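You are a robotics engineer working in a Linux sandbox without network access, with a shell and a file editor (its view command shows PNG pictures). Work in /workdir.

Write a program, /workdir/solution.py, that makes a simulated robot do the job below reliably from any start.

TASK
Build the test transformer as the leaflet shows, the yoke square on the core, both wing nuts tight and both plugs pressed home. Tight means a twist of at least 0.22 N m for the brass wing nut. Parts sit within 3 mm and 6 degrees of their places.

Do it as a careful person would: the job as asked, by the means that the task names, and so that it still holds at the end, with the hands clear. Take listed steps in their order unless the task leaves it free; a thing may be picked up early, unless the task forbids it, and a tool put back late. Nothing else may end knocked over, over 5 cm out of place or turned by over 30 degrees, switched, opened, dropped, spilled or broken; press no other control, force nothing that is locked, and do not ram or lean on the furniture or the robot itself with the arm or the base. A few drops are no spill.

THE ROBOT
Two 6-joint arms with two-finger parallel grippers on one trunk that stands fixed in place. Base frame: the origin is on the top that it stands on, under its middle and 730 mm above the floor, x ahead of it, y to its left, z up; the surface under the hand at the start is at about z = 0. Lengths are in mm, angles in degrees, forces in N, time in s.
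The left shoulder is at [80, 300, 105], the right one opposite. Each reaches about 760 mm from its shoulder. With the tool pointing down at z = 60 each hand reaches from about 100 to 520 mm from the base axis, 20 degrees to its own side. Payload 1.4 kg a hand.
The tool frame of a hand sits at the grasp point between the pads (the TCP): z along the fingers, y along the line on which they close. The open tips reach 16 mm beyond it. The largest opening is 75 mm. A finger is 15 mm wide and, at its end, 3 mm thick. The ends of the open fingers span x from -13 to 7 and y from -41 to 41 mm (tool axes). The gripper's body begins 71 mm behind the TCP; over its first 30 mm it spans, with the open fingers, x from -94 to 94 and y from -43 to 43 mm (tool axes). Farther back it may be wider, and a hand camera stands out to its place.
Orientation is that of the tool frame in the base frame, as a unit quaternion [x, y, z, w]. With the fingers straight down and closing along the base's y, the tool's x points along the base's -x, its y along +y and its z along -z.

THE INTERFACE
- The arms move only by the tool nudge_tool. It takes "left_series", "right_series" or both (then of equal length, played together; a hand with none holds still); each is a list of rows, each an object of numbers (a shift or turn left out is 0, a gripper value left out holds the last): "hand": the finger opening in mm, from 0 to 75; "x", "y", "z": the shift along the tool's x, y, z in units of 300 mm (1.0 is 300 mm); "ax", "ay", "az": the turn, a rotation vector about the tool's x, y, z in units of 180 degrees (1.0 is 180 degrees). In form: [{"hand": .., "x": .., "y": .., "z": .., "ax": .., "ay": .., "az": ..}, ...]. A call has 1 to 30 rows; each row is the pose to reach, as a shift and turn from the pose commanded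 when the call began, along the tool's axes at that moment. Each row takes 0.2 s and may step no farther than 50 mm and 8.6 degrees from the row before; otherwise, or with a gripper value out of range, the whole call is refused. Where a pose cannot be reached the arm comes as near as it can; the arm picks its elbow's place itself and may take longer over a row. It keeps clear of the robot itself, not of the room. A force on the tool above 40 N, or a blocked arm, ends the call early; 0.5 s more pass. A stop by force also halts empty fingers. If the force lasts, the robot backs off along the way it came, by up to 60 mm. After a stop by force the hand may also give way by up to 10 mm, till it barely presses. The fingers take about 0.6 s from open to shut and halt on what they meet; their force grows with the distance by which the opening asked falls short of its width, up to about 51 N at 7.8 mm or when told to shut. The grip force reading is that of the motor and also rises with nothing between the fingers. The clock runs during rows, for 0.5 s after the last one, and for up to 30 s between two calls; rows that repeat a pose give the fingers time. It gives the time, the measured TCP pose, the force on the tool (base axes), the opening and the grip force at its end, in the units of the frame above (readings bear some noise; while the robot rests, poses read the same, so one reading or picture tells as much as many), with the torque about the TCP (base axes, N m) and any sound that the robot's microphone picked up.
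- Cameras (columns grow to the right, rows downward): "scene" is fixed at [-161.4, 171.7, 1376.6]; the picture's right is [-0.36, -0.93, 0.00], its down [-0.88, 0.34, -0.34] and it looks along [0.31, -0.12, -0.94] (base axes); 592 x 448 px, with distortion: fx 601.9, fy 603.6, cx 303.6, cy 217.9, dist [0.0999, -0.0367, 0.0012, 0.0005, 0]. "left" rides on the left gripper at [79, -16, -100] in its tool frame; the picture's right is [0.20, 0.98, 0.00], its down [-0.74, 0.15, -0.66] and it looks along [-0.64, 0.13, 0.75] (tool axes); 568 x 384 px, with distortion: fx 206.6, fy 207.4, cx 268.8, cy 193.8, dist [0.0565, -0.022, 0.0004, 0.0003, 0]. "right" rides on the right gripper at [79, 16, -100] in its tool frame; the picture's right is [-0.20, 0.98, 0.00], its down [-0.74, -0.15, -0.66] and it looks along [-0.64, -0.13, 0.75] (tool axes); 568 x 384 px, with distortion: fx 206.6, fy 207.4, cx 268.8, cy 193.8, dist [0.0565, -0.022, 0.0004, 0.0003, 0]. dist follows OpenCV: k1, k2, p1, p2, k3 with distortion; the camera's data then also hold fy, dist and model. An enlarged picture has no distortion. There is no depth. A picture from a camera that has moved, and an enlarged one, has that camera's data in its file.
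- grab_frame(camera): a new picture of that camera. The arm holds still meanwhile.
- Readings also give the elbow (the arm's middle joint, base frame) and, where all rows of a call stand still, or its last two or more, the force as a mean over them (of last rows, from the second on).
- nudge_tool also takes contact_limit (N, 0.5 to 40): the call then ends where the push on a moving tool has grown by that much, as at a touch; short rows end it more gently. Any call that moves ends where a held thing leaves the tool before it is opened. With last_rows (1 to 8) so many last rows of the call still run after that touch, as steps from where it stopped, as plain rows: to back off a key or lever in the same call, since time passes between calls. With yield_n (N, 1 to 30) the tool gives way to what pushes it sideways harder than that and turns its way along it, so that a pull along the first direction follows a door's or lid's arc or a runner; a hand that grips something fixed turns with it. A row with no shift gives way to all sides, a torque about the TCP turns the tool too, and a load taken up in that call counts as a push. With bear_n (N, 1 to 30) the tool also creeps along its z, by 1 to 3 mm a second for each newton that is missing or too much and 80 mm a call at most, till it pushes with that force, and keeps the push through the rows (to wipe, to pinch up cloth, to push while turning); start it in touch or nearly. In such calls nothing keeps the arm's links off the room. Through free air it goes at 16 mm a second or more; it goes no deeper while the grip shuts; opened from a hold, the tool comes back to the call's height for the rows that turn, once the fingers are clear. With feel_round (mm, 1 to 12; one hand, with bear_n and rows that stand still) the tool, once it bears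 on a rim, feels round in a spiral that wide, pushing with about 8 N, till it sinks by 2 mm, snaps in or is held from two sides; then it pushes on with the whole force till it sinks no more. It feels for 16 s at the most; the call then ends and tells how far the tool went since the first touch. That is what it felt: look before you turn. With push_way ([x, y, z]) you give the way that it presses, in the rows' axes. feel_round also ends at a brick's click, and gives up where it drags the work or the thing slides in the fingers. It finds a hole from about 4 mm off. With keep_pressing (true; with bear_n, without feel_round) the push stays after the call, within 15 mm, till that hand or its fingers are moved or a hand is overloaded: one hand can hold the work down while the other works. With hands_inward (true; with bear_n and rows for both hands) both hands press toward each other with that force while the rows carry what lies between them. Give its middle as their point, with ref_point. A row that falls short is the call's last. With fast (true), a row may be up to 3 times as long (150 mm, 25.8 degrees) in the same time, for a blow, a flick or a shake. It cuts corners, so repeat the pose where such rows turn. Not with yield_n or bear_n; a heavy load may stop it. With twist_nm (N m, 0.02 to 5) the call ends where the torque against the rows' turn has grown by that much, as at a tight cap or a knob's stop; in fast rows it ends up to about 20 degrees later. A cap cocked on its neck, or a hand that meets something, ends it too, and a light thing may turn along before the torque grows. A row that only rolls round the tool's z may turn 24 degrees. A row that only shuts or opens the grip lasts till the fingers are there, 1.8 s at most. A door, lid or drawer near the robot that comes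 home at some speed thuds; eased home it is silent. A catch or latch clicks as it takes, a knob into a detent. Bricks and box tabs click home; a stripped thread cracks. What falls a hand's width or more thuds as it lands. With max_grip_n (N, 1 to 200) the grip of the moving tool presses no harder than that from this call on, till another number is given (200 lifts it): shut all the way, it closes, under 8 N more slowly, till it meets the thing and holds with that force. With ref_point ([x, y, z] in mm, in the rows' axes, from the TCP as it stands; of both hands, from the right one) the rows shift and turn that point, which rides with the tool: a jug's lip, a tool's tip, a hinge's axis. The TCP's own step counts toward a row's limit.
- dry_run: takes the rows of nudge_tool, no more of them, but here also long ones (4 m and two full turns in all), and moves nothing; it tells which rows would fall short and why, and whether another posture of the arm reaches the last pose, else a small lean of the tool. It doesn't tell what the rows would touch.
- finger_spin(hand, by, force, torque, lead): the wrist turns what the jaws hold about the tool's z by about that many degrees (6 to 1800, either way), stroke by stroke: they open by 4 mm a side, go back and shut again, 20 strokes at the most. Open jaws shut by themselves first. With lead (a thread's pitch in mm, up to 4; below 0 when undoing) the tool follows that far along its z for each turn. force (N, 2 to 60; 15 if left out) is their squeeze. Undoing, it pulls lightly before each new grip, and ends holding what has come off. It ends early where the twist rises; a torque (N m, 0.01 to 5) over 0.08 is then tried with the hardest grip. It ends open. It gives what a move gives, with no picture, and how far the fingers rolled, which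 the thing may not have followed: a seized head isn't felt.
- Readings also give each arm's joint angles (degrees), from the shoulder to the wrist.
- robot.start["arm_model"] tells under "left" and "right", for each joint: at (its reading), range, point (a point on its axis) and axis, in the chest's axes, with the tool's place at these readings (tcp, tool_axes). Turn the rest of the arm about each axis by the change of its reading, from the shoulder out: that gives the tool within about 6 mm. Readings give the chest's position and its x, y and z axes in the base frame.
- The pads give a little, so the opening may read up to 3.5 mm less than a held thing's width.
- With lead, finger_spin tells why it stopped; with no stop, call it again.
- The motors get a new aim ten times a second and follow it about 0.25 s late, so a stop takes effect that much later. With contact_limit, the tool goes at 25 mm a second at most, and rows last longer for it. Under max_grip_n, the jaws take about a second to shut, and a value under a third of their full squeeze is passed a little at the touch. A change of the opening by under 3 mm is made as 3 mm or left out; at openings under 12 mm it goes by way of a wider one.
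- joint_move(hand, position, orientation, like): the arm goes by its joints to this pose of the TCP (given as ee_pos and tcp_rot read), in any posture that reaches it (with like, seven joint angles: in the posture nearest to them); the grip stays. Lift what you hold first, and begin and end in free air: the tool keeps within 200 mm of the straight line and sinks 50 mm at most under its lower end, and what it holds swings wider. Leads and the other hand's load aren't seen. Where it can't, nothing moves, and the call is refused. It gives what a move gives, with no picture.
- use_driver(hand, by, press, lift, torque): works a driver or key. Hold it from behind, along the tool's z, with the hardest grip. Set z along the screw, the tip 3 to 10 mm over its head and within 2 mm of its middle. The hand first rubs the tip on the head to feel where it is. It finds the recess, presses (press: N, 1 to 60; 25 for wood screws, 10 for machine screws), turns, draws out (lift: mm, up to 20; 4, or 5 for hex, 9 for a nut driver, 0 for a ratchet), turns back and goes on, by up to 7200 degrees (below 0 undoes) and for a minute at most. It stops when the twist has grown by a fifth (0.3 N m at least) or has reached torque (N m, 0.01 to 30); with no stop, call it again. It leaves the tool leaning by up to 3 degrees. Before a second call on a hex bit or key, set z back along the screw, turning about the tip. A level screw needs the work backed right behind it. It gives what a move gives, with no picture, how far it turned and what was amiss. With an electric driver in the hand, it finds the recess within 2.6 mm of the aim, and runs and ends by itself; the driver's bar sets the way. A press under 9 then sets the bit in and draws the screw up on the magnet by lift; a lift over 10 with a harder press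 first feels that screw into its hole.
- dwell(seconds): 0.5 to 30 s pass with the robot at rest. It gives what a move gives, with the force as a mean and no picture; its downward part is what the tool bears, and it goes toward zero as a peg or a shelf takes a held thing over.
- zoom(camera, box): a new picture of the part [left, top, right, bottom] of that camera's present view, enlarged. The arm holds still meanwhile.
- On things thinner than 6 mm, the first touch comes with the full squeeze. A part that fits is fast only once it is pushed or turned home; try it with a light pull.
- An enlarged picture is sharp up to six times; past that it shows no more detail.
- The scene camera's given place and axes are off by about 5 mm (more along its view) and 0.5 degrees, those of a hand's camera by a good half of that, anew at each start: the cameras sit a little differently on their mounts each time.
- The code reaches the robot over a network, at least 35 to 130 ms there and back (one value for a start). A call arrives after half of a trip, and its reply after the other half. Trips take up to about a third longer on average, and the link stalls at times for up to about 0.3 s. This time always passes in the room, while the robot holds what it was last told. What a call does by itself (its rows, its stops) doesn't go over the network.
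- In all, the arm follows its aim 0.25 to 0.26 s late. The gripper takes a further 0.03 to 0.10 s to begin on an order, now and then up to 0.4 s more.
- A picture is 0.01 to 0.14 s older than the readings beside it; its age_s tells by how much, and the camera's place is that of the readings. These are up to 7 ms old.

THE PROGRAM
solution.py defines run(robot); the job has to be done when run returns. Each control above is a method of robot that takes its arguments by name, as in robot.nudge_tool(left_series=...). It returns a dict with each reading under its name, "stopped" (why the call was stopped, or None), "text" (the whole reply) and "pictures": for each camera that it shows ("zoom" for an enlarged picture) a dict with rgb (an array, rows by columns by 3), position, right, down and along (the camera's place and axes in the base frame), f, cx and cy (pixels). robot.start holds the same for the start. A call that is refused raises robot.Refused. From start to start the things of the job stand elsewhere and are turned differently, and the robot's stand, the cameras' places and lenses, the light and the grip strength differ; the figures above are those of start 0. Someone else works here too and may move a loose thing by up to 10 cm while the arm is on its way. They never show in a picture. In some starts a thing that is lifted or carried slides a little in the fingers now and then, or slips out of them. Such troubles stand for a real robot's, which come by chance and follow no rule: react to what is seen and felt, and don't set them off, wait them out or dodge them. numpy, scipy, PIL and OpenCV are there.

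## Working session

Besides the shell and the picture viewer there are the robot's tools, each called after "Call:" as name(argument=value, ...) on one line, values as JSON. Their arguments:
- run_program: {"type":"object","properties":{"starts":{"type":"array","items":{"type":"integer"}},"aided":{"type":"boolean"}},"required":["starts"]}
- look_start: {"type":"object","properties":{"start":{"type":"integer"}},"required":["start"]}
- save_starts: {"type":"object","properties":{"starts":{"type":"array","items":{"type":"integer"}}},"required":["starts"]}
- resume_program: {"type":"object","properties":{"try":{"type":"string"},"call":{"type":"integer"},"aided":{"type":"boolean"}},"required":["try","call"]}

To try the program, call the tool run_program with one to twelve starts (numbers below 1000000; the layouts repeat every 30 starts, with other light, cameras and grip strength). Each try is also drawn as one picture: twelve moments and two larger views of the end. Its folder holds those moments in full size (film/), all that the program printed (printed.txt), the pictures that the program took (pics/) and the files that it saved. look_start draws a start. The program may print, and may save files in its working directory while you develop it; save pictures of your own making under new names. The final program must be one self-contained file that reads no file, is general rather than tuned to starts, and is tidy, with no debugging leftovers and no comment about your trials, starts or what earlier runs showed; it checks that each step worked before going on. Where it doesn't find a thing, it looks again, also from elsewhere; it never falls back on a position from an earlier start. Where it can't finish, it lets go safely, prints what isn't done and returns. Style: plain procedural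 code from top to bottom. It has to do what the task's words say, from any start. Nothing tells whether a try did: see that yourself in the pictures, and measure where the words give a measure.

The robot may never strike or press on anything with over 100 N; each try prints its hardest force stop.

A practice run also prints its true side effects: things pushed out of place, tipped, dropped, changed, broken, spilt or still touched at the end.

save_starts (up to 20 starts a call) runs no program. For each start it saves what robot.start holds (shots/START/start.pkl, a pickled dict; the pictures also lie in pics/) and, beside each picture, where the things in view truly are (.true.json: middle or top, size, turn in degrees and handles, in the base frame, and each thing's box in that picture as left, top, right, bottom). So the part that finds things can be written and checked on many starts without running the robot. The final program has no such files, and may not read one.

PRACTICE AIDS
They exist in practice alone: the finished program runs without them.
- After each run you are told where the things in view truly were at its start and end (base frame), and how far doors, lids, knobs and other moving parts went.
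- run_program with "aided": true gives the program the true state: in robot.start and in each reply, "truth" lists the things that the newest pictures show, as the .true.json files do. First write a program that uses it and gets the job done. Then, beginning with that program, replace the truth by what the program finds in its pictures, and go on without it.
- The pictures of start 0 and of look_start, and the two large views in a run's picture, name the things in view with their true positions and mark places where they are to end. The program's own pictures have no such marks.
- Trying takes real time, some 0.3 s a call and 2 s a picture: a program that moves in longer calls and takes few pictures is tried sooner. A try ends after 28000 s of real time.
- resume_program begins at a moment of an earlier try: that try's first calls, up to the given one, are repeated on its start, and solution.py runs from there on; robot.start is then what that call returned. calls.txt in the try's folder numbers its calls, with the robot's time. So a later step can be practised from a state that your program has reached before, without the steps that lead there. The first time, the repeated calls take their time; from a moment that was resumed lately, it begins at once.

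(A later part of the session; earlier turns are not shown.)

```bash
cd /workdir; cat src/65_find.py; cat src/25_paint.py
```

```text
# ---------------------------------------------------------------- finding the stand and the parts

# All things on the board, the large ones first, since they are then ruled out in the search for the small.
KINDS = {"stand": "stand", "red coil": "red coil", "blue coil": "blue coil", "plate": "plate", "bar": "bar",
         "plate rack": "plate rack", "bar rack": "bar rack", "yoke": "yoke", "holder": "holder",
         "left spacer": "spacer", "right spacer": "spacer", "lamp plug": "lamp plug",
         "bridging plug": "bridging plug", "left nut": "nut", "right nut": "nut"}
LOOSE = [name for name in KINDS if name not in ("stand", "plate rack", "bar rack", "holder")]
PERIODS = {"spacer": 90, "red coil": 360, "blue coil": 360}  # the turns after which parts look the same; else 180
SMALL = ("nut", "lamp plug", "bridging plug")
LONG = ("yoke", "bar")  # these hide their seats from the hand that holds them, so the other hand watches


def begin(robot):
    """Starts with no part found and no arm calibrated."""
    S.clear()
    S.update(robot=robot, errors=np.zeros(39), stand=EYE, sightings=[], headroom=180, snaps=0, done=[], left={}, right={})
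    S["parts"] = {name: {"kind": kind, "shape": SHAPES[kind], "pose": None, "seat": None, "last": None,
                         "refuted": [], "bad grips": []} for name, kind in KINDS.items()}
    note_readings(robot.start)
    for side in SIDES:
        arm, lens = S[side], robot.start["pictures"][side]
        mount = inv(arm["reading"]) @ camera_pose(lens)
        arm.update({"aim": arm["joints"], "opening": arm["width"], "holds": None, "grip": None, "lens": lens,
                    "droop": np.zeros(6), "adrift": False, "barred": [], "read mount": mount, "mount": mount,
                    "mat": mat_tint(tints(lens["rgb"]))})


def spot_stand(side, target):
    """Looks for the stand from high over the table. Till it shows, all that is as low counts as in the way."""
    stand, area = S["parts"]["stand"], np.array([(150, -330), (520, 330)])
    S.update({"errors": np.r_[np.zeros(36), area.mean(0), 0], "sightings": [],
              "error doubt": spread(*ARM_DOUBT, *ARM_DOUBT, 14, 14, 4)})
    stand.update(shape=ANYWHERE, pose=stand_pose(), seat=EYE)
    if not (park(other_side(side)) and go_and_see(side, target, (400, 360, 320), unit(np.array((4, 0, -9))))):
        return False
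    stand["shape"] = SHAPES["stand"]
    picture = enlarge(side, apply(inv(camera_at(side)), block(*area.T, (0, 0))))
    depths = depth_map(picture, screens_for(picture, ["stand"]))
    ways = [(shift(0, 0, z), range(-30, 31, 10)) for z in (0, -20, 20)]
    found = guesses(stand["shape"], ways, picture, camera_of(picture), depths, area)
    for _, pose, _ in sorted(found, key=lambda guess: -guess[0])[:3]:
        sight = (pose @ shift(0, 0, 40) - camera_of(picture))[:3, 3]
        S["errors"][36:] = *(pose[:3, 3] - sight / sight[2] * pose[2, 3])[:2], bearing(pose[:2, 0])
        stand["pose"] = stand_pose()
        note("spot", pose[:3, 3], S["errors"][36:])
        if see_stand(side, (-10, 0, 60), 150):
            return True
    return False


def find_fingertips(side):
    """Corrects the camera's place on the hand by the open fingertips."""
    arm = S[side]
    back, half = inv(arm["read mount"]), arm["width"] / 2
    pictures = [enlarge(side, apply(back, block((-10, 8), (y - 5, y + 5), (0, 20)))) for y in (-half, half)]
    doubt = carry(arm["read mount"]) @ spread(3, 3, 5, 0.1, 0.1, 0.1) @ carry(arm["read mount"]).T
    tips = tips_model(arm["width"])
    fits = [refine(tips, shift(x, y, z) @ back, pictures, [], doubt, (30, 22, 15, 10, 6, 4, 3), back)
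            for x in (-3.5, 0, 3.5) for y in (-3, 0, 3) for z in (-8, 0, 8)]
    best = max(fits, key=lambda fit: fit["met"])
    print("tips", side, round(best["met"], 2), (best["pose"] @ inv(back))[:3, 3].round(1))
    if best["met"] > 0.72:
        arm["mount"] = inv(best["pose"])
    return best["met"] > 0.72


def see_stand(side, about=(0, 0, 70), radius=130):
    """Looks at the stand from where the hand is, and calibrates by it. Tells whether it showed."""
    picture = enlarge(side, around(apply(inv(camera_at(side)) @ stand_pose(), about), radius))
    doubt = 2 * sight_doubt(side, picture["joints"], stand_pose())
    fit = match(S["parts"]["stand"]["shape"], inv(camera_of(picture)) @ stand_pose(), picture,
                screens_for(picture, ["stand"]), doubt, 0.7)
    note("stand", fit)
    if fit["met"] < 0.58 or fit["count"] < 40:
        return False
    doubt = np.linalg.inv(fit["information"] + 1e-3 * np.eye(6))
    S["sightings"].append((side, picture["joints"], fit["pose"] @ inv(S["stand"]), doubt, None))
    calibrate()
    return True


def follow_stand(side):
    """Looks whether the stand has been moved, with all that is on it, and notes that."""
    built = {name: part for name, part in S["parts"].items() if part["seat"] is not None}
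    middle, shape = apply(stand_pose(), (-10, 0, 50)), built["stand"]["shape"]
    if not (park(other_side(side)) and go_and_see(side, middle, (300, 260, 230), unit(np.array((6, 0, -8))))):
        return
    picture = enlarge(side, around(apply(inv(camera_at(side)), middle), 190))
    camera, screens, fits = camera_of(picture), screens_for(picture, built), []
    found = guesses(shape, [(EYE, range(-40, 41, 10))], picture, camera, depth_map(picture, screens), board_area(60))
    for _, pose, step in [(1, stand_pose(), 6), *sorted(found, key=lambda guess: -guess[0])[:4]]:
        for unsure in (step, 2):
            mounted = [(part["shape"], inv(camera) @ pose @ part["seat"], 0.7) for part in built.values()
                       if part["shape"] is not shape]
            fit = match(shape, inv(camera) @ pose, picture, screens + mounted,
                        planar_doubt(shape, pose, unsure, unsure, 2, 0.6, 0.6, unsure / 2), 0.7)
            pose = level(camera @ fit["pose"], 0)
        fits.append((fit["met"] * min(1, fit["count"] / 100), pose))
    met, pose = max(fits, key=lambda entry: entry[0])
    note("FOLLOW STAND", met, miss_of(pose, stand_pose()))
    if met > 0.65 and (np.array(apart(pose, stand_pose())) > (3.5, 1.5)).any():
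        S["stand"] = inv(board_pose()) @ pose
        for part in built.values():
            part["pose"] = pose @ part["seat"]


def calibrate_arm(side):
    """Shows the stand to a hand's camera from several sides."""
    inward, tips, count = (-1 if side == "left" else 1), False, 0
    for way in ((7, 0, -7), (4, 4 * inward, -8), (0, 7 * inward, -7), (6, 3 * inward, -6), (2, 0, -9)):
        if (count < 3 or not tips) and go_and_see(side, apply(stand_pose(), (-10, 0, 60)), (260, 230, 200), unit(np.array(way))):
            tips = tips or find_fingertips(side)
            count += see_stand(side, (-10, 0, 60), 150)
    return tips and count >= 2


def find_stand():
    """Raises the arms, finds the stand, and calibrates both arms by it. Tells whether that worked."""
    for side in SIDES:
        play(side, rows_along([S[side]["joints"], np.r_[S[side]["joints"][0], PARKED[side][1:]], PARKED[side]]))
    return any(spot_stand(side, (x, y, 30)) and all(calibrate_arm(arm) and park(arm) for arm in (side, other_side(side)))
               for side, x, y in (("left", 260, 0), ("right", 260, 0), ("left", 330, 110), ("right", 330, -110)))


def board_area(margin=0.0):
    return board_pose()[:2, 3] + np.array([(-150 - margin, -445 - margin), (185, 445 + margin)])


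def over_mat(pose):
    low, high = board_area(-20)
    return ((low < pose[:2, 3]) & (pose[:2, 3] < high)).all()


def overlaps(name, pose):
    """Whether a part at this pose would lie deep inside a thing that is known."""
    others = things_around("holder" if "plug" in name and pose[2, 2] > 0.7 else None)[1:]
    return gap(held_balls(S["parts"][name]["shape"], EYE), pose, others) < -4.5


def pins_show(shape, pose, picture, depths):
    """How much speaks for a plug's pins being where this pose has them; 0 unless they would show against the mat."""
    points = apply(pose, [(0, y, -z) for y in (-9.5, 9.5) for z in np.linspace(3, 14, 12)])
    points -= 2.2 * unit(points)
    pixels = to_pixels(picture, points)
    seen = in_picture(picture, pixels) & ~hidden(points, [(shape, pose, -0.2)]) & np.isinf(look_up(depths, pixels, 4))
    return np.mean(seen * (look_up(paint_map(picture, "brass"), pixels, 2) - 0.3))


def plausible(name, pose):
    """How much a part that seems to lie at this pose is to be believed, from 0 to 1."""
    part, holder = S["parts"][name], S["parts"]["holder"]["pose"]
    trust = 0.8 ** sum(norm(pose[:3, 3] - place) < 15 for place in part["refuted"])
    if "coil" in name and pose[2, 2] < 0.7:  # its far end may hide the sockets
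        trust *= 0.88
    if "plug" in name and pose[2, 2] > 0.7 and holder is not None:  # it only stands in the holder's holes
        trust *= np.interp(norm(apply(holder, [(0, 40, 16), (0, -40, 16)]) - pose[:3, 3]).min(), (5, 15), (1, 0.7))
    if name == "bridging plug" and not over_mat(pose):  # shade on the table has its paint
        trust *= 0.8
    return trust


def search(name, pictures, usual=True, starts=(), floor=MAT):
    """Looks for a part at these poses and all over the pictures, and notes where it lies if it is there."""
    part, found, tried, fits = S["parts"][name], [], [], []
    shape, small = part["shape"], part["kind"] in SMALL
    ways = rests(part["kind"])[:1 + small + (part["kind"] == "nut") if usual else None]
    ways, part["pose"] = [(shift(0, 0, floor - MAT) @ rest, turns) for rest, turns in ways], None
    area = board_area(55 if small or "coil" in name else 0 if usual else 25)
    for picture in pictures:
        screens = screens_for(picture, ["stand"] * (floor > MAT))
        view = picture, screens, depth_map(picture, screens)
        known = depth_map(picture, screens_for(picture, ["holder"])) if name == "bridging plug" and floor == MAT else view[2]
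        found += [(*guess, view) for guess in guesses(shape, ways, picture, camera_of(picture), known, area)]
    found.sort(key=lambda guess: -guess[0])
    for score, pose, step, (picture, screens, depths) in [(2, pose, 4.0, view) for pose in starts] + found:
        if len(tried) == 10 or score < max(0.35, 0.7 * found[0][0] if found else 0):
            break
        if any(seen is picture and apart(pose, other)[0] < 15 and apart(pose, other)[1] < 25 for seen, other in tried):
            continue
        tried.append((picture, pose))
        doubt = planar_doubt(shape, pose, step, step, 3, 1 + 5 * small, 1 + 5 * small, 7)
        both = [match(shape, inv(camera_of(picture)) @ pose, picture, screens, doubt, 0.8, depths)]
        if name == "bridging plug" and pose[2, 2] < 0.7:
            both.append(judge(dict(both[0], pose=both[0]["pose"] @ shift(0, 0, 26) @ turn("y", 180)), shape, picture, depths))
        for fit in both:
            pose, worth = camera_of(picture) @ fit["pose"], fit["worth"] * min(1, fit["seen"] + 0.15)
            if worth > 0.56 and (score == 2 or not overlaps(name, pose)):
                worth += 0.7 * pins_show(shape, fit["pose"], picture, depths) if "plug" in name else 0
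                fits.append((worth * plausible(name, pose), fit, picture))
    note("search " + name, max(fits, key=lambda entry: entry[0])[1] if fits else None)
    if fits:
        note_pose(name, *max(fits, key=lambda entry: entry[0])[1:])
    return bool(fits)


def note_pose(name, fit, picture):
    """Notes where a part was seen. One that lies level on the mat or its rack also calibrates the arm."""
    part, pose = S["parts"][name], camera_of(picture) @ fit["pose"]
    height = rests(part["kind"])[0][0][2, 3]
    sure = part["kind"] not in SMALL and fit["worth"] > 0.75 and fit["seen"] > 0.7
    if sure and abs(pose[2, 3] - height) < 5 and apart(pose, level(pose, height))[1] < 3:
        doubt = np.linalg.inv(fit["information"] + 1e-3 * np.eye(6)) + spread(0, 0, 0.5, 0.2, 0.2, 0)
        S["sightings"].append((picture["side"], picture["joints"], fit["pose"], doubt, height))
        calibrate()
    part["pose"] = pose = camera_of(picture) @ fit["pose"]
    if name + " rack" in S["parts"] and S["parts"][name + " rack"]["pose"] is None and abs(pose[2, 3] - MAT - 12) < 5:
        S["parts"][name + " rack"]["pose"] = level(pose, MAT)


def survey(side, places, distances=(290, 250, 215)):
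    """Pictures of these places on the board."""
    pictures = []
    for x, y in places:
        target = apply(board_pose(), (x, y, MAT))
        if go_and_see(side, target, distances):
            pictures.append(enlarge(side, apply(inv(camera_at(side)), target + block((-100, 100), (-125, 125), (0, 0)))))
    return pictures


def at_rest(kind, pose):
    """The pose in which a part would rest that was seen like this, or None if it is near none."""
    middle = SHAPES[kind]["corners"].mean(0)
    for rest, _ in rests(kind):
        spin = pose[:3, :3] @ rest[:3, :3].T
        near = turn("z", bearing((spin[0, 0] + spin[1, 1], spin[1, 0] - spin[0, 1]))) @ rest
        miss = apply(pose, middle) - apply(near, middle)
        if abs(miss[2]) < 4 and apart(pose, near)[1] < (11 if kind == "nut" else 6):
            return shift(*miss[:2]) @ near
    return None


def frame_part(side, shape, pose, margin):
    """An enlarged picture of a model at this pose."""
    corners = shape["corners"]
    return enlarge(side, apply(inv(camera_at(side)) @ pose, corners + margin * np.sign(corners - corners.mean(0))))


def see_part(side, name, unsure=4.0):
    """Looks at a loose part from where the hand is, and if unsure all round it. Tells whether it showed."""
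    part = S["parts"][name]
    shape, rest = part["shape"], at_rest(part["kind"], part["pose"])
    pose, tilt = (part["pose"], 5) if rest is None else (rest, 1)
    if unsure > 3 and part["kind"] in SMALL:
        return search(name, [frame_part(side, shape, pose, 12 + 2 * unsure)], False, [pose])
    picture = frame_part(side, shape, pose, 4 + 2 * unsure)
    doubt = planar_doubt(shape, pose, unsure, unsure, 3 if rest is None else 1.5, tilt, tilt, 1 + unsure)
    fit = match(shape, inv(camera_of(picture)) @ pose, picture, screens_for(picture, [name]), doubt, 0.8)
    note("see " + name, fit)
    if fit["worth"] > (0.72 if unsure > 3 else 0.56):
        note_pose(name, fit, picture)
        return True
    return unsure > 3 and search(name, [frame_part(side, shape, pose, 50)], False, [camera_of(picture) @ fit["pose"], pose])


def near_side(pose):
    return "left" if pose[1, 3] > stand_pose()[1, 3] else "right"


def over_stand(pose):
    return (np.abs(apply(inv(stand_pose()), pose[:3, 3])[:2]) < (60, 115)).all()


def look_round(usual=True, aside=0):
    """Pictures the whole board, and finds all that is loose on it anew."""
    pictures = []
    for side, s in zip(SIDES, (1, -1)):
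        park(other_side(side))
        places = ((-50, 130), (95, 130), (95, 270), (95, 390), (-50, 390), (-50, 270))
        pictures += survey(side, [(x - aside, s * (y - aside)) for x, y in places])
    park("right")
    loose = [name for name, part in S["parts"].items() if part["seat"] is None and "rack" not in name]
    for name in loose:
        S["parts"][name]["pose"] = None
    for name in loose:
        if not search(name, pictures) and not usual:
            search(name, pictures, False)


def grip_doubt(side, scale):
    """How a held part may have slid and swung between the pads."""
    lever = carry(inv(S[side]["grip"]) @ shift(0, 0, 8))
    return lever @ spread(scale, 0.7, scale, 1.0, 2 * scale, 1.0) @ lever.T


def note_grip(side, grip, slack=1.0):
    """Notes how a part was seen in the hand, but for what the pads would not let it do."""
    arm, pad = S[side], shift(0, 0, 8)
    most = np.array([99, slack, 99, 2.5 * slack, 180, 2.5 * slack])
    slip = np.clip(to_six(inv(pad) @ grip @ arm["taken at"] @ pad), -most, most)
    arm["grip"] = pad @ from_six(slip) @ inv(arm["taken at"] @ pad)


def see_held(side, unsure=2.0):
    """Looks how the part sits in the hand. Tells whether it is there."""
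    arm = S[side]
    shape, back = S["parts"][arm["holds"]]["shape"], inv(arm["mount"])
    picture = frame_part(side, shape, tool_at(side) @ arm["grip"], 4 + 2 * unsure)
    screens = [(hand_model(round(picture["width"])), back, 1.5)]
    for scale in (unsure, 3 * unsure):
        fit = match(shape, back @ arm["grip"], picture, screens, grip_doubt(side, scale), 0.75)
        note("held " + arm["holds"], fit)
        if fit["worth"] > 0.55 or (fit["met"] > 0.68 and fit["worth"] > 0.4):
            print("   moved in hand", to_six(shift(0, 0, -8) @ arm["mount"] @ fit["pose"] @ inv(arm["grip"]) @ shift(0, 0, 8)).round(1))
            note_grip(side, arm["mount"] @ fit["pose"])
            return True
    return False


def note(what, fit=None, *more):
    if isinstance(fit, dict): print("%6.1f %s met %.2f like %.2f seen %.2f n %d" % (S.get("time", 0), what, fit["met"], fit["like"], fit["seen"], fit["count"]))
    else: print("%6.1f" % S.get("time", 0), what, *([] if fit is None else [fit]), *more)


# ---------------------------------------------------------------- finding things by their paints

# The ranges of log(red / green), log(blue / green) and log(brightness), each against the mat's.
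PAINTS = {"red": ((0.6, 9), (-0.35, 0.1), (-9, 9)), "blue": ((-0.5, 0.25), (0.2, 0.9), (-9, 9)),
          "brass": ((0.2, 0.65), (-9, -0.22), (-9, 9)), "brown": ((0.38, 0.7), (-0.38, -0.13), (-0.7, 0.2)),
          "dark": ((0.18, 0.33), (-0.18, 0.02), (-9, -0.15)), "tan": ((0.3, 0.52), (-0.58, -0.25), (-0.7, 0.5)),
          "yellow": ((0.22, 0.5), (-9, -0.6), (-0.4, 0.6)), "steel": ((0.15, 0.33), (-0.2, -0.05), (0.05, 9)),
          "slate": ((-0.03, 0.12), (0.07, 0.14), (-0.5, 0.3))}


def tints(image):
    logs = np.log(image[::2, ::2].astype(np.float32) + 6)
    return np.dstack([logs[..., 0] - logs[..., 1], logs[..., 2] - logs[..., 1], logs.max(-1)])


def mat_tint(tint, guess=(-0.27, 0.14, 5.1), within=(0.17, 0.15, 0.8)):
    """The mat's colour in a picture: that of the pixels which are near the guess."""
    mat = (np.abs(tint - guess) < within).all(-1)
    return np.median(tint[mat], axis=0) if mat.mean() > 0.03 else np.array(guess)


def paint_map(picture, paint):
    """How much each pixel of a picture, at half its size, looks like a paint."""
    if "tints" not in picture:
        tint = tints(picture["image"])
        picture["tints"] = tint - mat_tint(tint, picture["mat"], (0.09, 0.05, 0.6))
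    if paint not in picture:
        low, high = np.array(PAINTS[paint]).T
        beyond = np.maximum(np.maximum(low - picture["tints"], picture["tints"] - high), 0) / (0.045, 0.045, 0.15)
        deep_shade = np.clip(-0.6 - picture["tints"][..., 2], 0, 0.6) * (paint == "dark")
        picture[paint] = np.maximum(np.exp(-0.5 * (beyond ** 2).sum(-1)), deep_shade)
    return picture[paint]


def depth_map(picture, screens):
    """How far the nearest of the screens is from the camera, at a quarter of the picture's size."""
    height, width = picture["image"].shape[:2]
    pixels = np.stack(np.meshgrid(np.arange(0, width, 4), np.arange(0, height, 4)), -1)
    rays = np.c_[((pixels - picture["middle"]) / picture["f"]).reshape(-1, 2), np.ones(pixels.size // 2)]
    depths = [cast(rays, shape, pose, growth + 0.5)[0] for shape, pose, growth in screens]
    return np.min([np.full(len(rays), np.inf), *depths], axis=0).reshape(pixels.shape[:2])


def look_up(values, pixels, step):
    cells = np.clip(np.rint(pixels / step).astype(int), 0, np.array(values.shape[1::-1]) - 1)
    return values[cells[..., 1], cells[..., 0]]


def swatch(shape, pose, across=20):
    """Points that show on a model at this pose, with their paints, and points just around it, with none."""
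    growth = 2 + 0.04 * np.ptp(shape["corners"], axis=0).min()
    corners = apply(pose, shape["corners"] + growth * np.sign(shape["corners"] - shape["corners"].mean(0)))
    middle, size, angle = cv2.minAreaRect((corners[:, :2] / np.maximum(corners[:, 2:], 20)).astype(np.float32))
    step = np.sqrt(size[0] * size[1]) / across
    grid = np.stack(np.meshgrid(*[np.arange(step / 2, s, step) - s / 2 for s in size]), -1).reshape(-1, 2)
    rays = np.c_[grid @ turn("z", -angle)[:2, :2] + middle, np.ones(len(grid))]
    shares, solids = cast(rays, shape, pose)
    shares[solids < 0] = cast(rays[solids < 0], shape, pose, growth)[0]
    hit = np.isfinite(shares)
    return apply(inv(pose), rays[hit] * shares[hit, None]), np.array([*shape["paints"], ""])[solids[hit]]


def likeness(shape, poses, picture, depths, across=20):
    """For like poses of a model: how well its paints show in the picture, and how much of it is in view."""
    points, paints = swatch(shape, poses[0], across)
    points = points @ poses[:, :3, :3].transpose(0, 2, 1) + poses[:, None, :3, 3]
    pixels = to_pixels(picture, points)
    inside, nearest = in_picture(picture, pixels, 0), look_up(depths, pixels, 4)
    seen, total, weight = inside & (nearest > points[..., 2] - 2), 0.0, 1e-9
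    for paint in PAINTS.keys() & set(paints):
        own = paints == paint
        share = seen[:, own] / np.sqrt(own.sum())
        total = total + (share * look_up(paint_map(picture, paint), pixels[:, own], 2)).sum(1)
        weight = weight + share.sum(1) + 0.05 * np.sqrt(own.sum())
    rim = paints == ""
    free = (inside & np.isinf(nearest))[:, rim]
    spill = (free * look_up(paint_map(picture, shape["paints"][0]), pixels[:, rim], 2)).sum(1) / (free.sum(1) + 2)
    return total / weight - 0.6 * spill, seen[:, ~rim].sum(1) / max((~rim).sum(), 1)


def scatter(pose, sixes):
    poses = np.tile(EYE, (len(sixes), 1, 1))
    poses[:, :3, :3], poses[:, :3, 3] = Rotation.from_rotvec(np.radians(sixes[:, 3:])).as_matrix(), sixes[:, :3]
    return pose @ poses


def align_paints(shape, pose, picture, depths, doubt):
    """The pose, within the doubt, at which a model's paints show best."""
    random, stiffness = np.random.default_rng(1), np.linalg.inv(doubt)
    mean, width = np.zeros(6), 1.5 * doubt
    for _ in range(6):
        sixes = np.vstack([mean, random.multivariate_normal(mean, width, 300, method="eigh")])
        score = likeness(shape, scatter(pose, sixes), picture, depths, 28)[0]
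        best = sixes[np.argsort(0.004 * ((sixes @ stiffness) * sixes).sum(1) - score)[:25]]
        mean, width = best.mean(0), 0.8 * np.cov(best.T) + 0.2 * width
    return pose @ from_six(mean)


def judge(fit, shape, picture, depths):
    """Adds to a fit how much of the model is in view, and its worth from 0 to 1."""
    like, seen = likeness(shape, fit["pose"][None], picture, depths, 28)
    worth = (fit["met"] * np.clip(like[0] + 0.35, 0, 1) + 0.4 * max(like[0] - 0.65, 0)) * min(1, fit["count"] / 30)
    return dict(fit, seen=seen[0], like=like[0], worth=worth)


def match(shape, pose, picture, screens, doubt, good=0.75, depths=None):
    """Fits a model that is near this pose: by its edges, and unless that is good, by its paints first.

    A fit that could slide along the edges which it has met is also tried farther along them.
    """
    depths = depth_map(picture, screens) if depths is None else depths
    random, fits = np.random.default_rng(2), []

    def fit_from(first, prior, reaches=(8, 5, 3, 2)):
        return judge(refine(shape, first, [picture], screens, doubt, reaches, prior), shape, picture, depths)

    for attempt in range(7):
        if attempt == 1:
            aligned = align_paints(shape, pose, picture, depths, doubt)
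        first = pose if attempt == 0 else aligned
        if attempt > 1:
            first = first @ from_six(0.35 * random.multivariate_normal(np.zeros(6), doubt, method="eigh"))
        fits.append(fit_from(first, pose) if attempt == 1 else fit_from(first, pose, (16, 11, 8, 5, 3, 2)))
        if fits[-1]["worth"] > good + 0.1 - 0.03 * attempt:
            break
    best = max(fits, key=lambda fit: fit["worth"])
    if best["support"] > 0.45 or best["met"] < 0.45:
        return best
    slides = [shift(*pixels * best["slide"]) for pixels in (-47, -37, -27, -17, -8, 8, 17, 27, 37, 47)]
    fits = [fit_from(best["pose"] @ slide, pose @ slide) for slide in slides]
    return max([best] + [fit for fit in fits if fit["support"] > 0.45], key=lambda fit: fit["worth"] + 0.3 * fit["support"])


def blobs(picture, paint, size, camera, height, depths, area):
    """The places at this height, inside the area, where unexplained patches of a paint and of that size show."""
    rows, columns = depths.shape
    pixels = np.stack(np.meshgrid(np.arange(columns), np.arange(rows)), -1) * 4.0
    rays = np.dstack([(pixels - picture["middle"]) / picture["f"], np.ones(depths.shape)]) @ camera[:3, :3].T
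    far = (height - camera[2, 3]) / np.minimum(rays[..., 2], -0.05)
    places = camera[:3, 3] + rays * far[..., None]
    inside = ((places[..., :2] > area[0]) & (places[..., :2] < area[1])).all(-1) & np.isinf(depths)
    if not inside.any():
        return []
    patch = cv2.resize(paint_map(picture, paint), (columns, rows), interpolation=cv2.INTER_AREA) * inside
    sigma = 0.3 * size * picture["f"] / np.median(far[inside]) / 4
    strength = cv2.GaussianBlur(patch, (0, 0), sigma) - 0.6 * cv2.GaussianBlur(patch, (0, 0), 2.5 * sigma)
    peaks = (strength == cv2.dilate(strength, np.ones((2 * int(sigma) + 3,) * 2))) & (strength > 0.1)
    return places[peaks][np.argsort(-strength[peaks])][:5]


def planar_doubt(shape, pose, *deviations):
    """A doubt along the base's axes about a model's middle, in the model's own frame."""
    lever = carry(inv(pose) @ shift(*apply(pose, shape["corners"].mean(0))))
    return lever @ spread(*deviations) @ lever.T


def guesses(shape, ways, picture, camera, depths, area):
    """Where a model may lie in a picture, going by its paints: (score, pose, how far off it may be)."""
    middle, extent, back = shape["corners"].mean(0), np.ptp(shape["corners"], axis=0), inv(camera)
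    size = 0.8 * np.sqrt(np.prod(np.sort(extent)[1:]))
    height = min(apply(ways[0][0], middle)[2] + 4, MAT + 29)  # the stand's paint is on its foot
    for place in blobs(picture, shape["paints"][0], size, camera, height, depths, area):
        for rest, turns in ways:
            rest = shift(*-apply(rest, middle)[:2]) @ rest
            steps = np.maximum(np.abs(rest[:2, :3]) @ extent, 30) * 0.09
            grid = np.array([(0, 0)] + [(i, j) for i in range(-3, 4) for j in range(-3, 4)]) * steps
            for angle in turns:
                poses = scatter(shift(*place[:2]) @ turn("z", angle), np.c_[grid, np.zeros((len(grid), 4))]) @ rest
                like, seen = likeness(shape, back @ poses, picture, depths, 15)
                corners = shape["corners"] @ poses[:, :2, :3].transpose(0, 2, 1) + poses[:, None, :2, 3]
                score = like * np.minimum(seen + 0.15, 1) * ((corners > area[0]) & (corners < area[1])).all((1, 2))
                yield score.max(), poses[score.argmax()], steps.mean()
```

```bash
cd /workdir; cat src/75_handle.py
```

```text
# ---------------------------------------------------------------- taking and leaving parts

def tips_height(tool):
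    return apply(tool, [(6, 0, 16), (-5, 0, 16)])[:, 2].min()


def room_to_open(side, name, tool, width):
    """How wide the fingers may open round a part without touching its neighbours."""
    things = things_around(name)[1:]
    for opening in range(min(width + ROOMY, 75), width + NARROW, -2):
        balls = hand_balls(side, opening)
        if min(gap(balls, shift(0, 0, rise) @ tool, things) for rise in (0, 12, 30)) > (opening - width) / 2 - 2:
            return opening
    return width + NARROW


def above(side, tool, height):
    """The pose that much over this one, or as far over it as the arm reaches."""
    least = np.clip(leeway(side, joints_for(side, tool)) - 0.3, -4, 0.5)  # a joint may stay as near its limit as it is
    heights = [h for h in np.arange(height, 0, -4.0) if leeway(side, joints_for(side, shift(0, 0, h) @ tool)) > least]
    return shift(0, 0, max(heights, default=0)) @ tool


def rise(side, height):
    return glide(side, above(side, tool_at(side), height), 14)


def arrive(side, goal, step, within):
    """Glides to a pose, and makes up for a miss of more than that. Tells whether nothing was in the way."""
    stopped = glide(side, goal, step)
    miss = (tool_at(side) - goal)[:3, 3]
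    if not stopped and within < norm(miss) < 7:
        note("makes up for", miss)
        stopped = glide(side, shift(*-0.7 * miss) @ goal, step)
    return not stopped and norm((tool_at(side) - goal)[:3, 3]) < within + 3.5


def holding(side):
    """Whether the fingers are as far apart as the held part is wide."""
    arm = S[side]
    return bool(arm["holds"]) and -5 < arm["width"] - arm["held width"] < 3


def held_pose(side):
    return tool_at(side) @ S[side]["grip"]


def lift_off(side):
    """Raises the held part from the mat, or off the legs of the core."""
    pose = held_pose(side)
    return rise(side, max(45, 130 - pose[2, 3]) if over_stand(pose) else 45)


def let_go(side, pose, height):
    """Takes the load off the arm, leaves the part at this pose, and raises the hand.

    A nut that was held by its hub may stay wedged on a finger, and then counts as held again.
    If it is left with its wings down, these are pressed on the mat, which strips it off.
    """
    arm = S[side]
    name, arm["holds"] = arm["holds"], None
    by_hub, tipping = arm["held width"] == HUB, abs(tool_at(side)[2, 1]) > 0.7
    play(side, [arm["joints"]])
    open_to(side, HUB + ROOMY if by_hub and tipping else room_to_open(side, name, tool_at(side), arm["held width"]), 2)
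    S["parts"][name].update(pose=pose, last=pose)
    if by_hub and pose[2, 2] < -0.7:
        tool = tool_at(side)
        for before, force in ((0, 10), (10, 20), (20, 0)):
            if lean_on(side, tool, (0, 0, 14), before, force):
                break
    if tipping:
        glide(side, tool_at(side) @ shift(0, 0, -16), 5)
    if not rise(side, height) and by_hub and not open_to(side, 0) and arm["width"] > HUB - 5:
        note("WEDGED", arm["width"])
        arm["holds"], S["parts"][name]["pose"] = name, None


def blame(side, name, grip, penalty):
    """Makes a grip that has failed dearer from now on."""
    S["parts"][name]["bad grips"].append((side, grip, penalty))
    return False


def pick(side, name, grip, width):
    """Takes a part up with this grip, after a look from above and one from near. Tells whether it is held."""
    arm, part = S[side], S["parts"][name]
    planned, opening = part["pose"], room_to_open(side, name, part["pose"] @ grip, width)
    top = apply(planned, part["shape"]["corners"])[:, 2].max() - tips_height(planned @ grip)
    part["last"] = planned
    park(other_side(side))
    if not travel(side, joints_for(side, shift(0, 0, min(60, top + 45)) @ planned @ grip), opening):
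        return blame(side, name, grip, 20)
    for unsure, height in ((5.0, top + 5), (2.0, 0)):
        if see_part(side, name, unsure) or (not height and part["kind"] in SMALL):
            part["pose"] = nearest_alike(part["kind"], part["pose"], planned)
        else:
            part["pose"] = None
            part["refuted"].append(planned[:3, 3])
        if part["pose"] is None or max(apart(planned @ grip, part["pose"] @ grip)) > 14:
            print("   elsewhere", part["pose"] is None or apart(planned @ grip, part["pose"] @ grip))
            if not height:
                rise(side, 40)
            return False
        if not arrive(side, shift(0, 0, height) @ part["pose"] @ grip, 10 if height else 6, 4.0 if height else 1.5):
            rise(side, 40)
            return blame(side, name, grip, 20)
    print("   at part", to_six(inv(part["pose"] @ grip) @ tool_at(side)), (tool_at(side) - part["pose"] @ grip)[2, 3].round(1))
    arm.update({"holds": name, "held width": width, "taken at": grip, "source": part["pose"]})
    note_grip(side, inv(tool_at(side)) @ part["pose"], 0.0)
    open_to(side, 0, 4)
    print("   closed", name, arm["width"], "of", width)
    if not holding(side):
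        let_go(side, part["pose"], 50)
        if arm["holds"] or not see_part(side, name, 8.0):
            part["pose"] = None
        return blame(side, name, grip, 5)
    part["pose"] = None
    lift_off(side)
    return holding(side) and (see_held(side) or width == HUB) or blame(side, name, grip, 5)


def nearest_alike(kind, pose, other):
    """Of the poses in which a part looks the same as in this one, that which is nearest to the other."""
    alike = [pose @ turn("z", angle) for angle in range(0, 360, PERIODS.get(kind, 180))]
    return min(alike, key=lambda pose: apart(pose, other)[1])


def carry_to(side, pose):
    """Carries the held part to this pose in free air."""
    return travel(side, joints_for(side, pose @ inv(S[side]["grip"]))) and holding(side)


def bear_down(side, pose, forces):
    """Lowers the held part to this pose, pressing with one force after the other. Gives how far it stays above."""
    arm = S[side]
    tool, point = pose @ inv(arm["grip"]), arm["grip"][:3, 3]
    path = line(side, tool_at(side), tool, 9)
    for force in forces:
        force += WEIGHTS.get(arm["holds"], 0)
        if play(side, path + [path[-1]], loads=[downward(0)] * len(path) + [downward(force)], point=point):
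            break
        print("   borne", force, miss_of(held_pose(side), pose))
        if (held_pose(side) - pose)[2, 3] < 0.8:
            break
        path = path[-1:]
    return (held_pose(side) - pose)[2, 3]


def placing_costs(side, poses, entry):
    """What it costs to bring the held part to these poses as it now sits in the hand; infinite where it can't."""
    arm = S[side]
    tools, things = poses @ inv(arm["grip"]), things_around(arm["holds"])
    least = np.min([gaps(hand_balls(side, arm["held width"]), shift(0, 0, rise) @ tools, things, 6)
                    for rise in np.arange(0, entry + 1, 14)], axis=0)
    spare = np.min([leeway(side, joints_for(side, shift(0, 0, rise) @ tools)) for rise in (0, entry + 12)], axis=0)
    allowed = barred_gaps(side, np.nan_to_num(joints_for(side, tools))) > 0
    return np.where((least > -1.5) & (spare > 0.5) & allowed, 6 - least + np.maximum(6 - spare, 0), np.inf)


def put_down(side, pose, within=10):
    """Sets the held part on the mat, but keeps it if it stays more than so many mm short. Tells whether it let go."""
    if not carry_to(side, above(side, pose @ inv(S[side]["grip"]), 55) @ S[side]["grip"]):
        return False
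    see_held(side)
    if not np.isfinite(placing_costs(side, pose[None], 10)[0]):
        return False
    if bear_down(side, shift(0, 0, -3) @ pose, [1.0]) < within and holding(side):
        let_go(side, level(pose, MAT) if pose[2, 2] > 0.7 and "nut" in S[side]["holds"] else pose, 60)
    return not S[side]["holds"]


def rough_stops(side, spot):
    """Poses in which the held part is down at the mat at this place, whichever way up that is."""
    points = moving_balls(side)[:, :3]
    tools = [pointing(heading, tilt) for heading in range(0, 360, 30) for tilt in (10, 30)]
    return [shift(*spot, MAT - apply(tool, points)[:, 2].min()) @ tool @ S[side]["grip"] for tool in tools]


def free_hand(side):
    """Empties a hand after a step has gone wrong: puts down what it holds, or notes where that fell."""
    arm = S[side]
    name = arm["holds"]
    for attempt in range(4):
        if holding(side):
            if over_stand(held_pose(side)) or held_pose(side)[2, 3] < 45:
                lift_off(side)
            park(other_side(side))
            see_held(side, 3.0)
            spots = free_spots(name, arm["source"][:3, 3])
            neat = [arm["source"]] * (not over_stand(arm["source"])) + [stop for spot in spots for stop in stops_at(name, spot)]
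            wedged = arm["held width"] == HUB and attempt > 0
            neat = [stop for spot in spots for stop in leaning_at(spot, 145)] if wedged else neat
            stops = np.reshape(neat + [stop for spot in spots for stop in rough_stops(side, spot)], (-1, 4, 4))
            costs = placing_costs(side, stops, 25) + np.linspace(0, 12, len(stops))
            costs[:len(neat)] += -20 if attempt < 2 or wedged else 20
            if np.isfinite(costs).any() and put_down(side, stops[costs.argmin()], 10 + 8 * attempt):
                S["parts"][name]["pose"] = at_rest(KINDS[name], S["parts"][name]["pose"])
    if arm["holds"] and not holding(side):
        fell, arm["holds"] = held_pose(side), None
        note("FELL " + name, fell[:3, 3])
        print(f"The {name} has slipped out of the hand.")
        S["parts"][name].update(pose=None, last=fell)
        open_to(side, arm["held width"] + NARROW)
        rise(side, 40)


def see_fallen(side, name, pose):
    """Looks for a part on the stand, straight under the pose at which it left the hand."""
    shape, fits = S["parts"][name]["shape"], []
    if "nut" in name and see_nut(side, name, shift(0, 0, 162 - pose[2, 3]) @ pose, 8.0) is not None:
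        return
    picture = frame_part(side, shape, shift(0, 0, -30) @ pose, 45)
    back, screens = inv(camera_of(picture)), screens_for(picture)
    depths, doubt = depth_map(picture, screens), planar_doubt(shape, pose, 4, 4, 5, 7, 7, 7)
    for height in np.arange(pose[2, 3], 25, -11.0):
        fits.append(match(shape, back @ shift(0, 0, height - pose[2, 3]) @ pose, picture, screens, doubt, 0.7, depths))
    fit = max(fits, key=lambda fit: fit["worth"] * min(1, fit["seen"] + 0.4), default=None)
    note("fallen " + name, fit)
    if fit and fit["worth"] > 0.62:
        S["parts"][name]["pose"] = camera_of(picture) @ fit["pose"]


def find(name):
    """Looks for a part round where it last was, and then all over the board. Tells whether it was found."""
    part = S["parts"][name]
    if (last := part["last"]) is not None:
        side, (x, y, _) = near_side(last), apply(inv(board_pose()), last[:3, 3])
        for eye in (side, other_side(side)) if over_stand(last) else ():
            if part["pose"] is None and park(other_side(eye)) and watch(eye, name, last):
                see_fallen(eye, name, last)
        for place in ((x, y), (x - 60, y + 40), (x + 60, y - 40)):
            if part["pose"] is None and park(other_side(side)):
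                pictures = survey(side, [np.clip(place, (-90, -400), (110, 400))])
                if not search(name, pictures, False) and over_stand(last):
                    search(name, pictures, False, floor=FOOT)
    for aside in (0, 45):
        if part["pose"] is None:
            look_round(False, aside)
    return part["pose"] is not None


def push(name):
    """Looks at an awkward part and pushes it into the open. Tells whether that gave anything to go on with."""
    part = S["parts"][name]
    side, before = near_side(part["pose"]), part["pose"]
    park(other_side(side))
    if go_and_see(side, before[:3, 3], (170, 210, 250)) and not see_part(side, name, 5.0):
        part["refuted"].append(before[:3, 3])
        part["pose"] = before if sum(norm(before[:3, 3] - place) < 15 for place in part["refuted"]) > 2 else None
    if part["pose"] is None or max(apart(nearest_alike(part["kind"], part["pose"], before), before)) > 12:
        return True
    if part["kind"] not in SMALL and over_stand(before) and before[2, 3] > 50:  # it would take the stand along
        return False
    tool, way = plan_push(side, name)
    if tool is None or not travel(side, joints_for(side, shift(0, 0, 50) @ tool), 0):
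        return False
    note("PUSH " + name, way)
    if not glide(side, tool):
        glide(side, shift(*way) @ tool, 6)
        glide(side, shift(*way - 4 * unit(way)) @ tool)
    part.update(pose=None, last=shift(*way - 18 * unit(way)) @ before)
    rise(side, 60)
    open_to(side, 60)
    return True


def make_room(name):
    """Helps a part that can't be gripped: pushes it, or else moves a loose neighbour. Tells whether it could."""
    if push(name):
        return True
    place = S["parts"][name]["pose"][:3, 3]
    near = sorted((norm(part["pose"][:3, 3] - place), other) for other, part in S["parts"].items()
                  if other != name and other in LOOSE and part["seat"] is None and part["pose"] is not None)
    for other in [other for distance, other in near if distance < 130]:
        start = S["parts"][other]["pose"]
        for spot in free_spots(other, start[:3, 3]):
            cost, side, grip, width, stop = min((choose_grip(side, other, start, stops_at(other, spot), 35) for side in SIDES),
                                                key=lambda move: move[0])
            if np.isfinite(cost):
                if pick(side, other, grip, width):
                    put_down(side, stop)
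                free_hand(side)
                return True
        if push(other):
            return True
    return False


# ---------------------------------------------------------------- guiding a part onto its seat

def see_pair(eye, name, pose, doubt, base):
    """Sees a part near this pose and the base that it goes on in one picture. Gives both poses, or None."""
    shape, below = S["parts"][name]["shape"], S["parts"][base]
    margin = 14 if S["parts"][name]["kind"] in SMALL else 30
    picture = frame_part(eye, shape, shift(0, 0, -margin / 2) @ pose, margin)
    camera, screens = camera_of(picture), screens_for(picture, [name, base])
    back = inv(camera)
    upper = match(shape, back @ pose, picture, screens + [(below["shape"], back @ below["pose"], -0.7)], doubt, 0.7)
    note("pair " + name, upper)
    if upper["met"] < 0.55 or upper["worth"] < 0.35:
        return None
    doubt = 2 * sight_doubt(eye, picture["joints"], below["pose"]) + (base != "stand") * spread(0.6, 0.6, 0.4, 0.4, 0.4, 1.5)
    lower = match(below["shape"], back @ below["pose"], picture, screens + [(shape, upper["pose"], 0.7)], doubt, 0.55)
    note("pair " + base, lower)
    if lower["met"] < (0.38 if "nut" in name else 0.5) or lower["count"] < 18:  # the bar has play on the studs
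        return None
    return camera @ upper["pose"], camera @ lower["pose"]


def compare(side, eye, base, seat):
    """The pose of the held part's seat as the holding arm reckons it, or None if that doesn't show."""
    arm = S[side]
    doubt = grip_doubt(side, 1.0) + (eye != side) * spread(2, 2, 2, 0.7, 0.7, 0.7)
    pair = see_pair(eye, arm["holds"], held_pose(side), doubt, base) if holding(side) else None
    if pair is None and holding(side) and see_held(side, 3.0):
        pair = see_pair(eye, arm["holds"], held_pose(side), doubt, base)
    if pair is None:
        return None
    note_grip(side, inv(tool_at(side)) @ pair[0])
    return held_pose(side) @ inv(pair[0]) @ pair[1] @ seat


def thread_on(side, eye, base, seat, entry):
    """Dabs with the held part till it has dipped below the entry, the height at which it could catch.

    Each miss is seen and made up for in the next dab. Gives the seat's pose once the part is in line.
    """
    arm, offset, random = S[side], np.zeros(6), np.random.default_rng(int(S["time"]))
    corners, first = S["parts"][arm["holds"]]["shape"]["corners"] * (0.5, 0.8, 0), arm["grip"]
    depth, plug = np.interp(entry, (0, 7, 20), (3, 8, 10)), "plug" in arm["holds"]
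    dip = 2.7 if plug else 3.5

    def height_over(place):
        heights = (apply(held_pose(side), corners) - apply(place, corners))[:, 2]
        return heights.max() if entry else heights.min()

    for attempt in range(16):
        arm["grip"] = between(first, arm["grip"], 0.6) if plug else arm["grip"]
        place = compare(side, eye, base, seat)
        if place is None:
            return None
        sight, height = unit((held_pose(side) - camera_at(eye))[:3, 3]), height_over(place)
        if attempt and abs(height - entry) < dip:  # it is known to rest at the entry, which tells how far off it is
            place = shift(*sight / sight[2] * (height - entry)) @ place
        elif attempt and height < entry and eye != side:  # so does its being in line
            along = (held_pose(side) - place)[:2, 3] @ sight[:2] / (sight[:2] @ sight[:2])
            place = shift(*sight * np.clip(along, -5, 5)) @ place
        miss = miss_of(held_pose(side), place)
        print("   dab", attempt, "miss", miss, "height %.1f" % height, "entry", entry)
        if attempt and not entry and abs(height) < dip and norm(miss[:2]) < 1.2:
            return place
        if attempt and entry and max(height, height_over(place)) < entry - dip and norm(miss[:2]) < 2.5:
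            return place
        if plug and attempt > 3 and norm(miss[:2]) < 0.6:
            return place
        if attempt:
            offset = np.clip(offset - (0.6 if attempt < 4 else 0.4) * miss * (1, 1, 0, 1, 1, 1), -3, 3)
        stray = np.r_[random.normal(0, min(0.08 * attempt, 0.9) if entry else 0, 2), 0, 0, 0, 0]
        tool = moved(place, offset + stray) @ inv(arm["grip"])
        lifted = shift(0, 0, max(entry + 5 - miss[2], 0)) @ tool_at(side)
        over, down = shift(0, 0, entry + 4) @ tool, shift(0, 0, entry - depth) @ tool
        path = line(side, tool_at(side), lifted, 9)[-1:] + line(side, lifted, over, 6) + line(side, over, down, 4)
        if play(side, path + path[-1:] * plug, loads=[downward(0)] * len(path) + [downward(1.5)], point=arm["grip"][:3, 3]):
            return None
    return None


def watch(eye, name, pose):
    """Brings a hand's camera to where it sees a part on the stand from the front and from its own side."""
    near = S["parts"][name]["kind"] in SMALL
    way = unit(np.array([5, -4 if eye == "left" else 4, -5]))
    return go_and_see(eye, pose[:3, 3], (190, 230, 270) if near else (270, 300, 240), way)


def set_on(side, base, seat, entry):
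    """Brings the held part onto its seat and leaves it there. Tells whether it did."""
    name, goal = S[side]["holds"], S["parts"][base]["pose"] @ seat
    if not (carry_to(side, shift(0, 0, entry + 12) @ goal) and see_held(side)):
        return False
    snap("over " + name)
    eyes, S["snaps"] = [other_side(side), side] if name in LONG else [side, other_side(side)], 0
    for eye in (eyes[0], eyes[0], eyes[1]):
        if not holding(side) or not np.isfinite(placing_costs(side, goal[None], entry)[0]):
            return False
        if eye != side and not watch(eye, name, shift(0, 0, entry / 2) @ goal):
            continue
        see_stand(eye, (0, 0.6 * (goal - stand_pose())[1, 3], 100), 125)
        place = thread_on(side, eye, base, seat, entry)
        if place is None:
            continue
        if push_in(side, eye, base, seat, place) if "plug" in name else not entry or bear_down(side, place, (1.5, 4, 8)) < 2:
            if holding(side):
                let_go(side, held_pose(side) if "plug" in name else goal, max(entry + 20, 40))
                return True
    return False


def seen_on(eye, name, base, seat, near):
    """How a part near this pose lies in the frame of its base, as a hand's camera sees both from where it is; or None."""
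    doubt = 2 * sight_doubt(eye, S[eye]["joints"], near) + spread(1, 1, 2.5, 1, 1, 1.5)
    pair = see_pair(eye, name, near, doubt, base)
    if pair is None:
        return None
    seen = inv(pair[1]) @ pair[0]
    sight, height = (seen - inv(pair[1]) @ camera_at(eye))[:3, 3], (seen - seat)[2, 3]
    if name in LONG and abs(height) < 3.5:  # it lies on what is under it, which tells how far off it is
        return shift(*-sight / sight[2] * height) @ seen
    return seen


def inspect(eye, name, base, seat):
    """Looks at a part on its base, if need be from elsewhere too. Gives its pose in the base's frame, or None."""
    part = S["parts"][name]
    seen = seen_on(eye, name, base, seat, part["pose"])
    for side in (eye, other_side(eye)):
        if seen is None and park(other_side(side)) and watch(side, name, part["pose"]):
            seen = seen_on(side, name, base, seat, part["pose"])
    part["pose"] = None if seen is None else S["parts"][base]["pose"] @ seen
    return seen


def sits(name, seen, seat):
    """Whether a part that was seen at this pose is on its seat."""
    miss = miss_of(nearest_alike(S["parts"][name]["kind"], seen, seat), seat)
    print("   sits?", name, miss)
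    aside = {"yoke": 1.8, "bar": 5.0}.get(name, 4.0)  # but for the yoke, the legs or the studs hold it in line
    return norm(miss[:2]) < aside and abs(miss[2]) < 3.0 and norm(miss[3:]) < 4.0


def lies_on(eye, name, base, seat):
    """Whether a large part is on its seat. If the first look says no, looks from both sides may overrule it."""
    seen, votes = inspect(eye, name, base, seat), []
    if seen is None or sits(name, seen, seat):
        return seen is not None
    for side in SIDES:
        if all(votes) and park(other_side(side)) and watch(side, name, S["parts"][name]["pose"]):
            seen = seen_on(side, name, base, seat, S["parts"][base]["pose"] @ seat)
            votes += [] if seen is None else [sits(name, seen, seat)]
    return any(votes) and all(votes)
```

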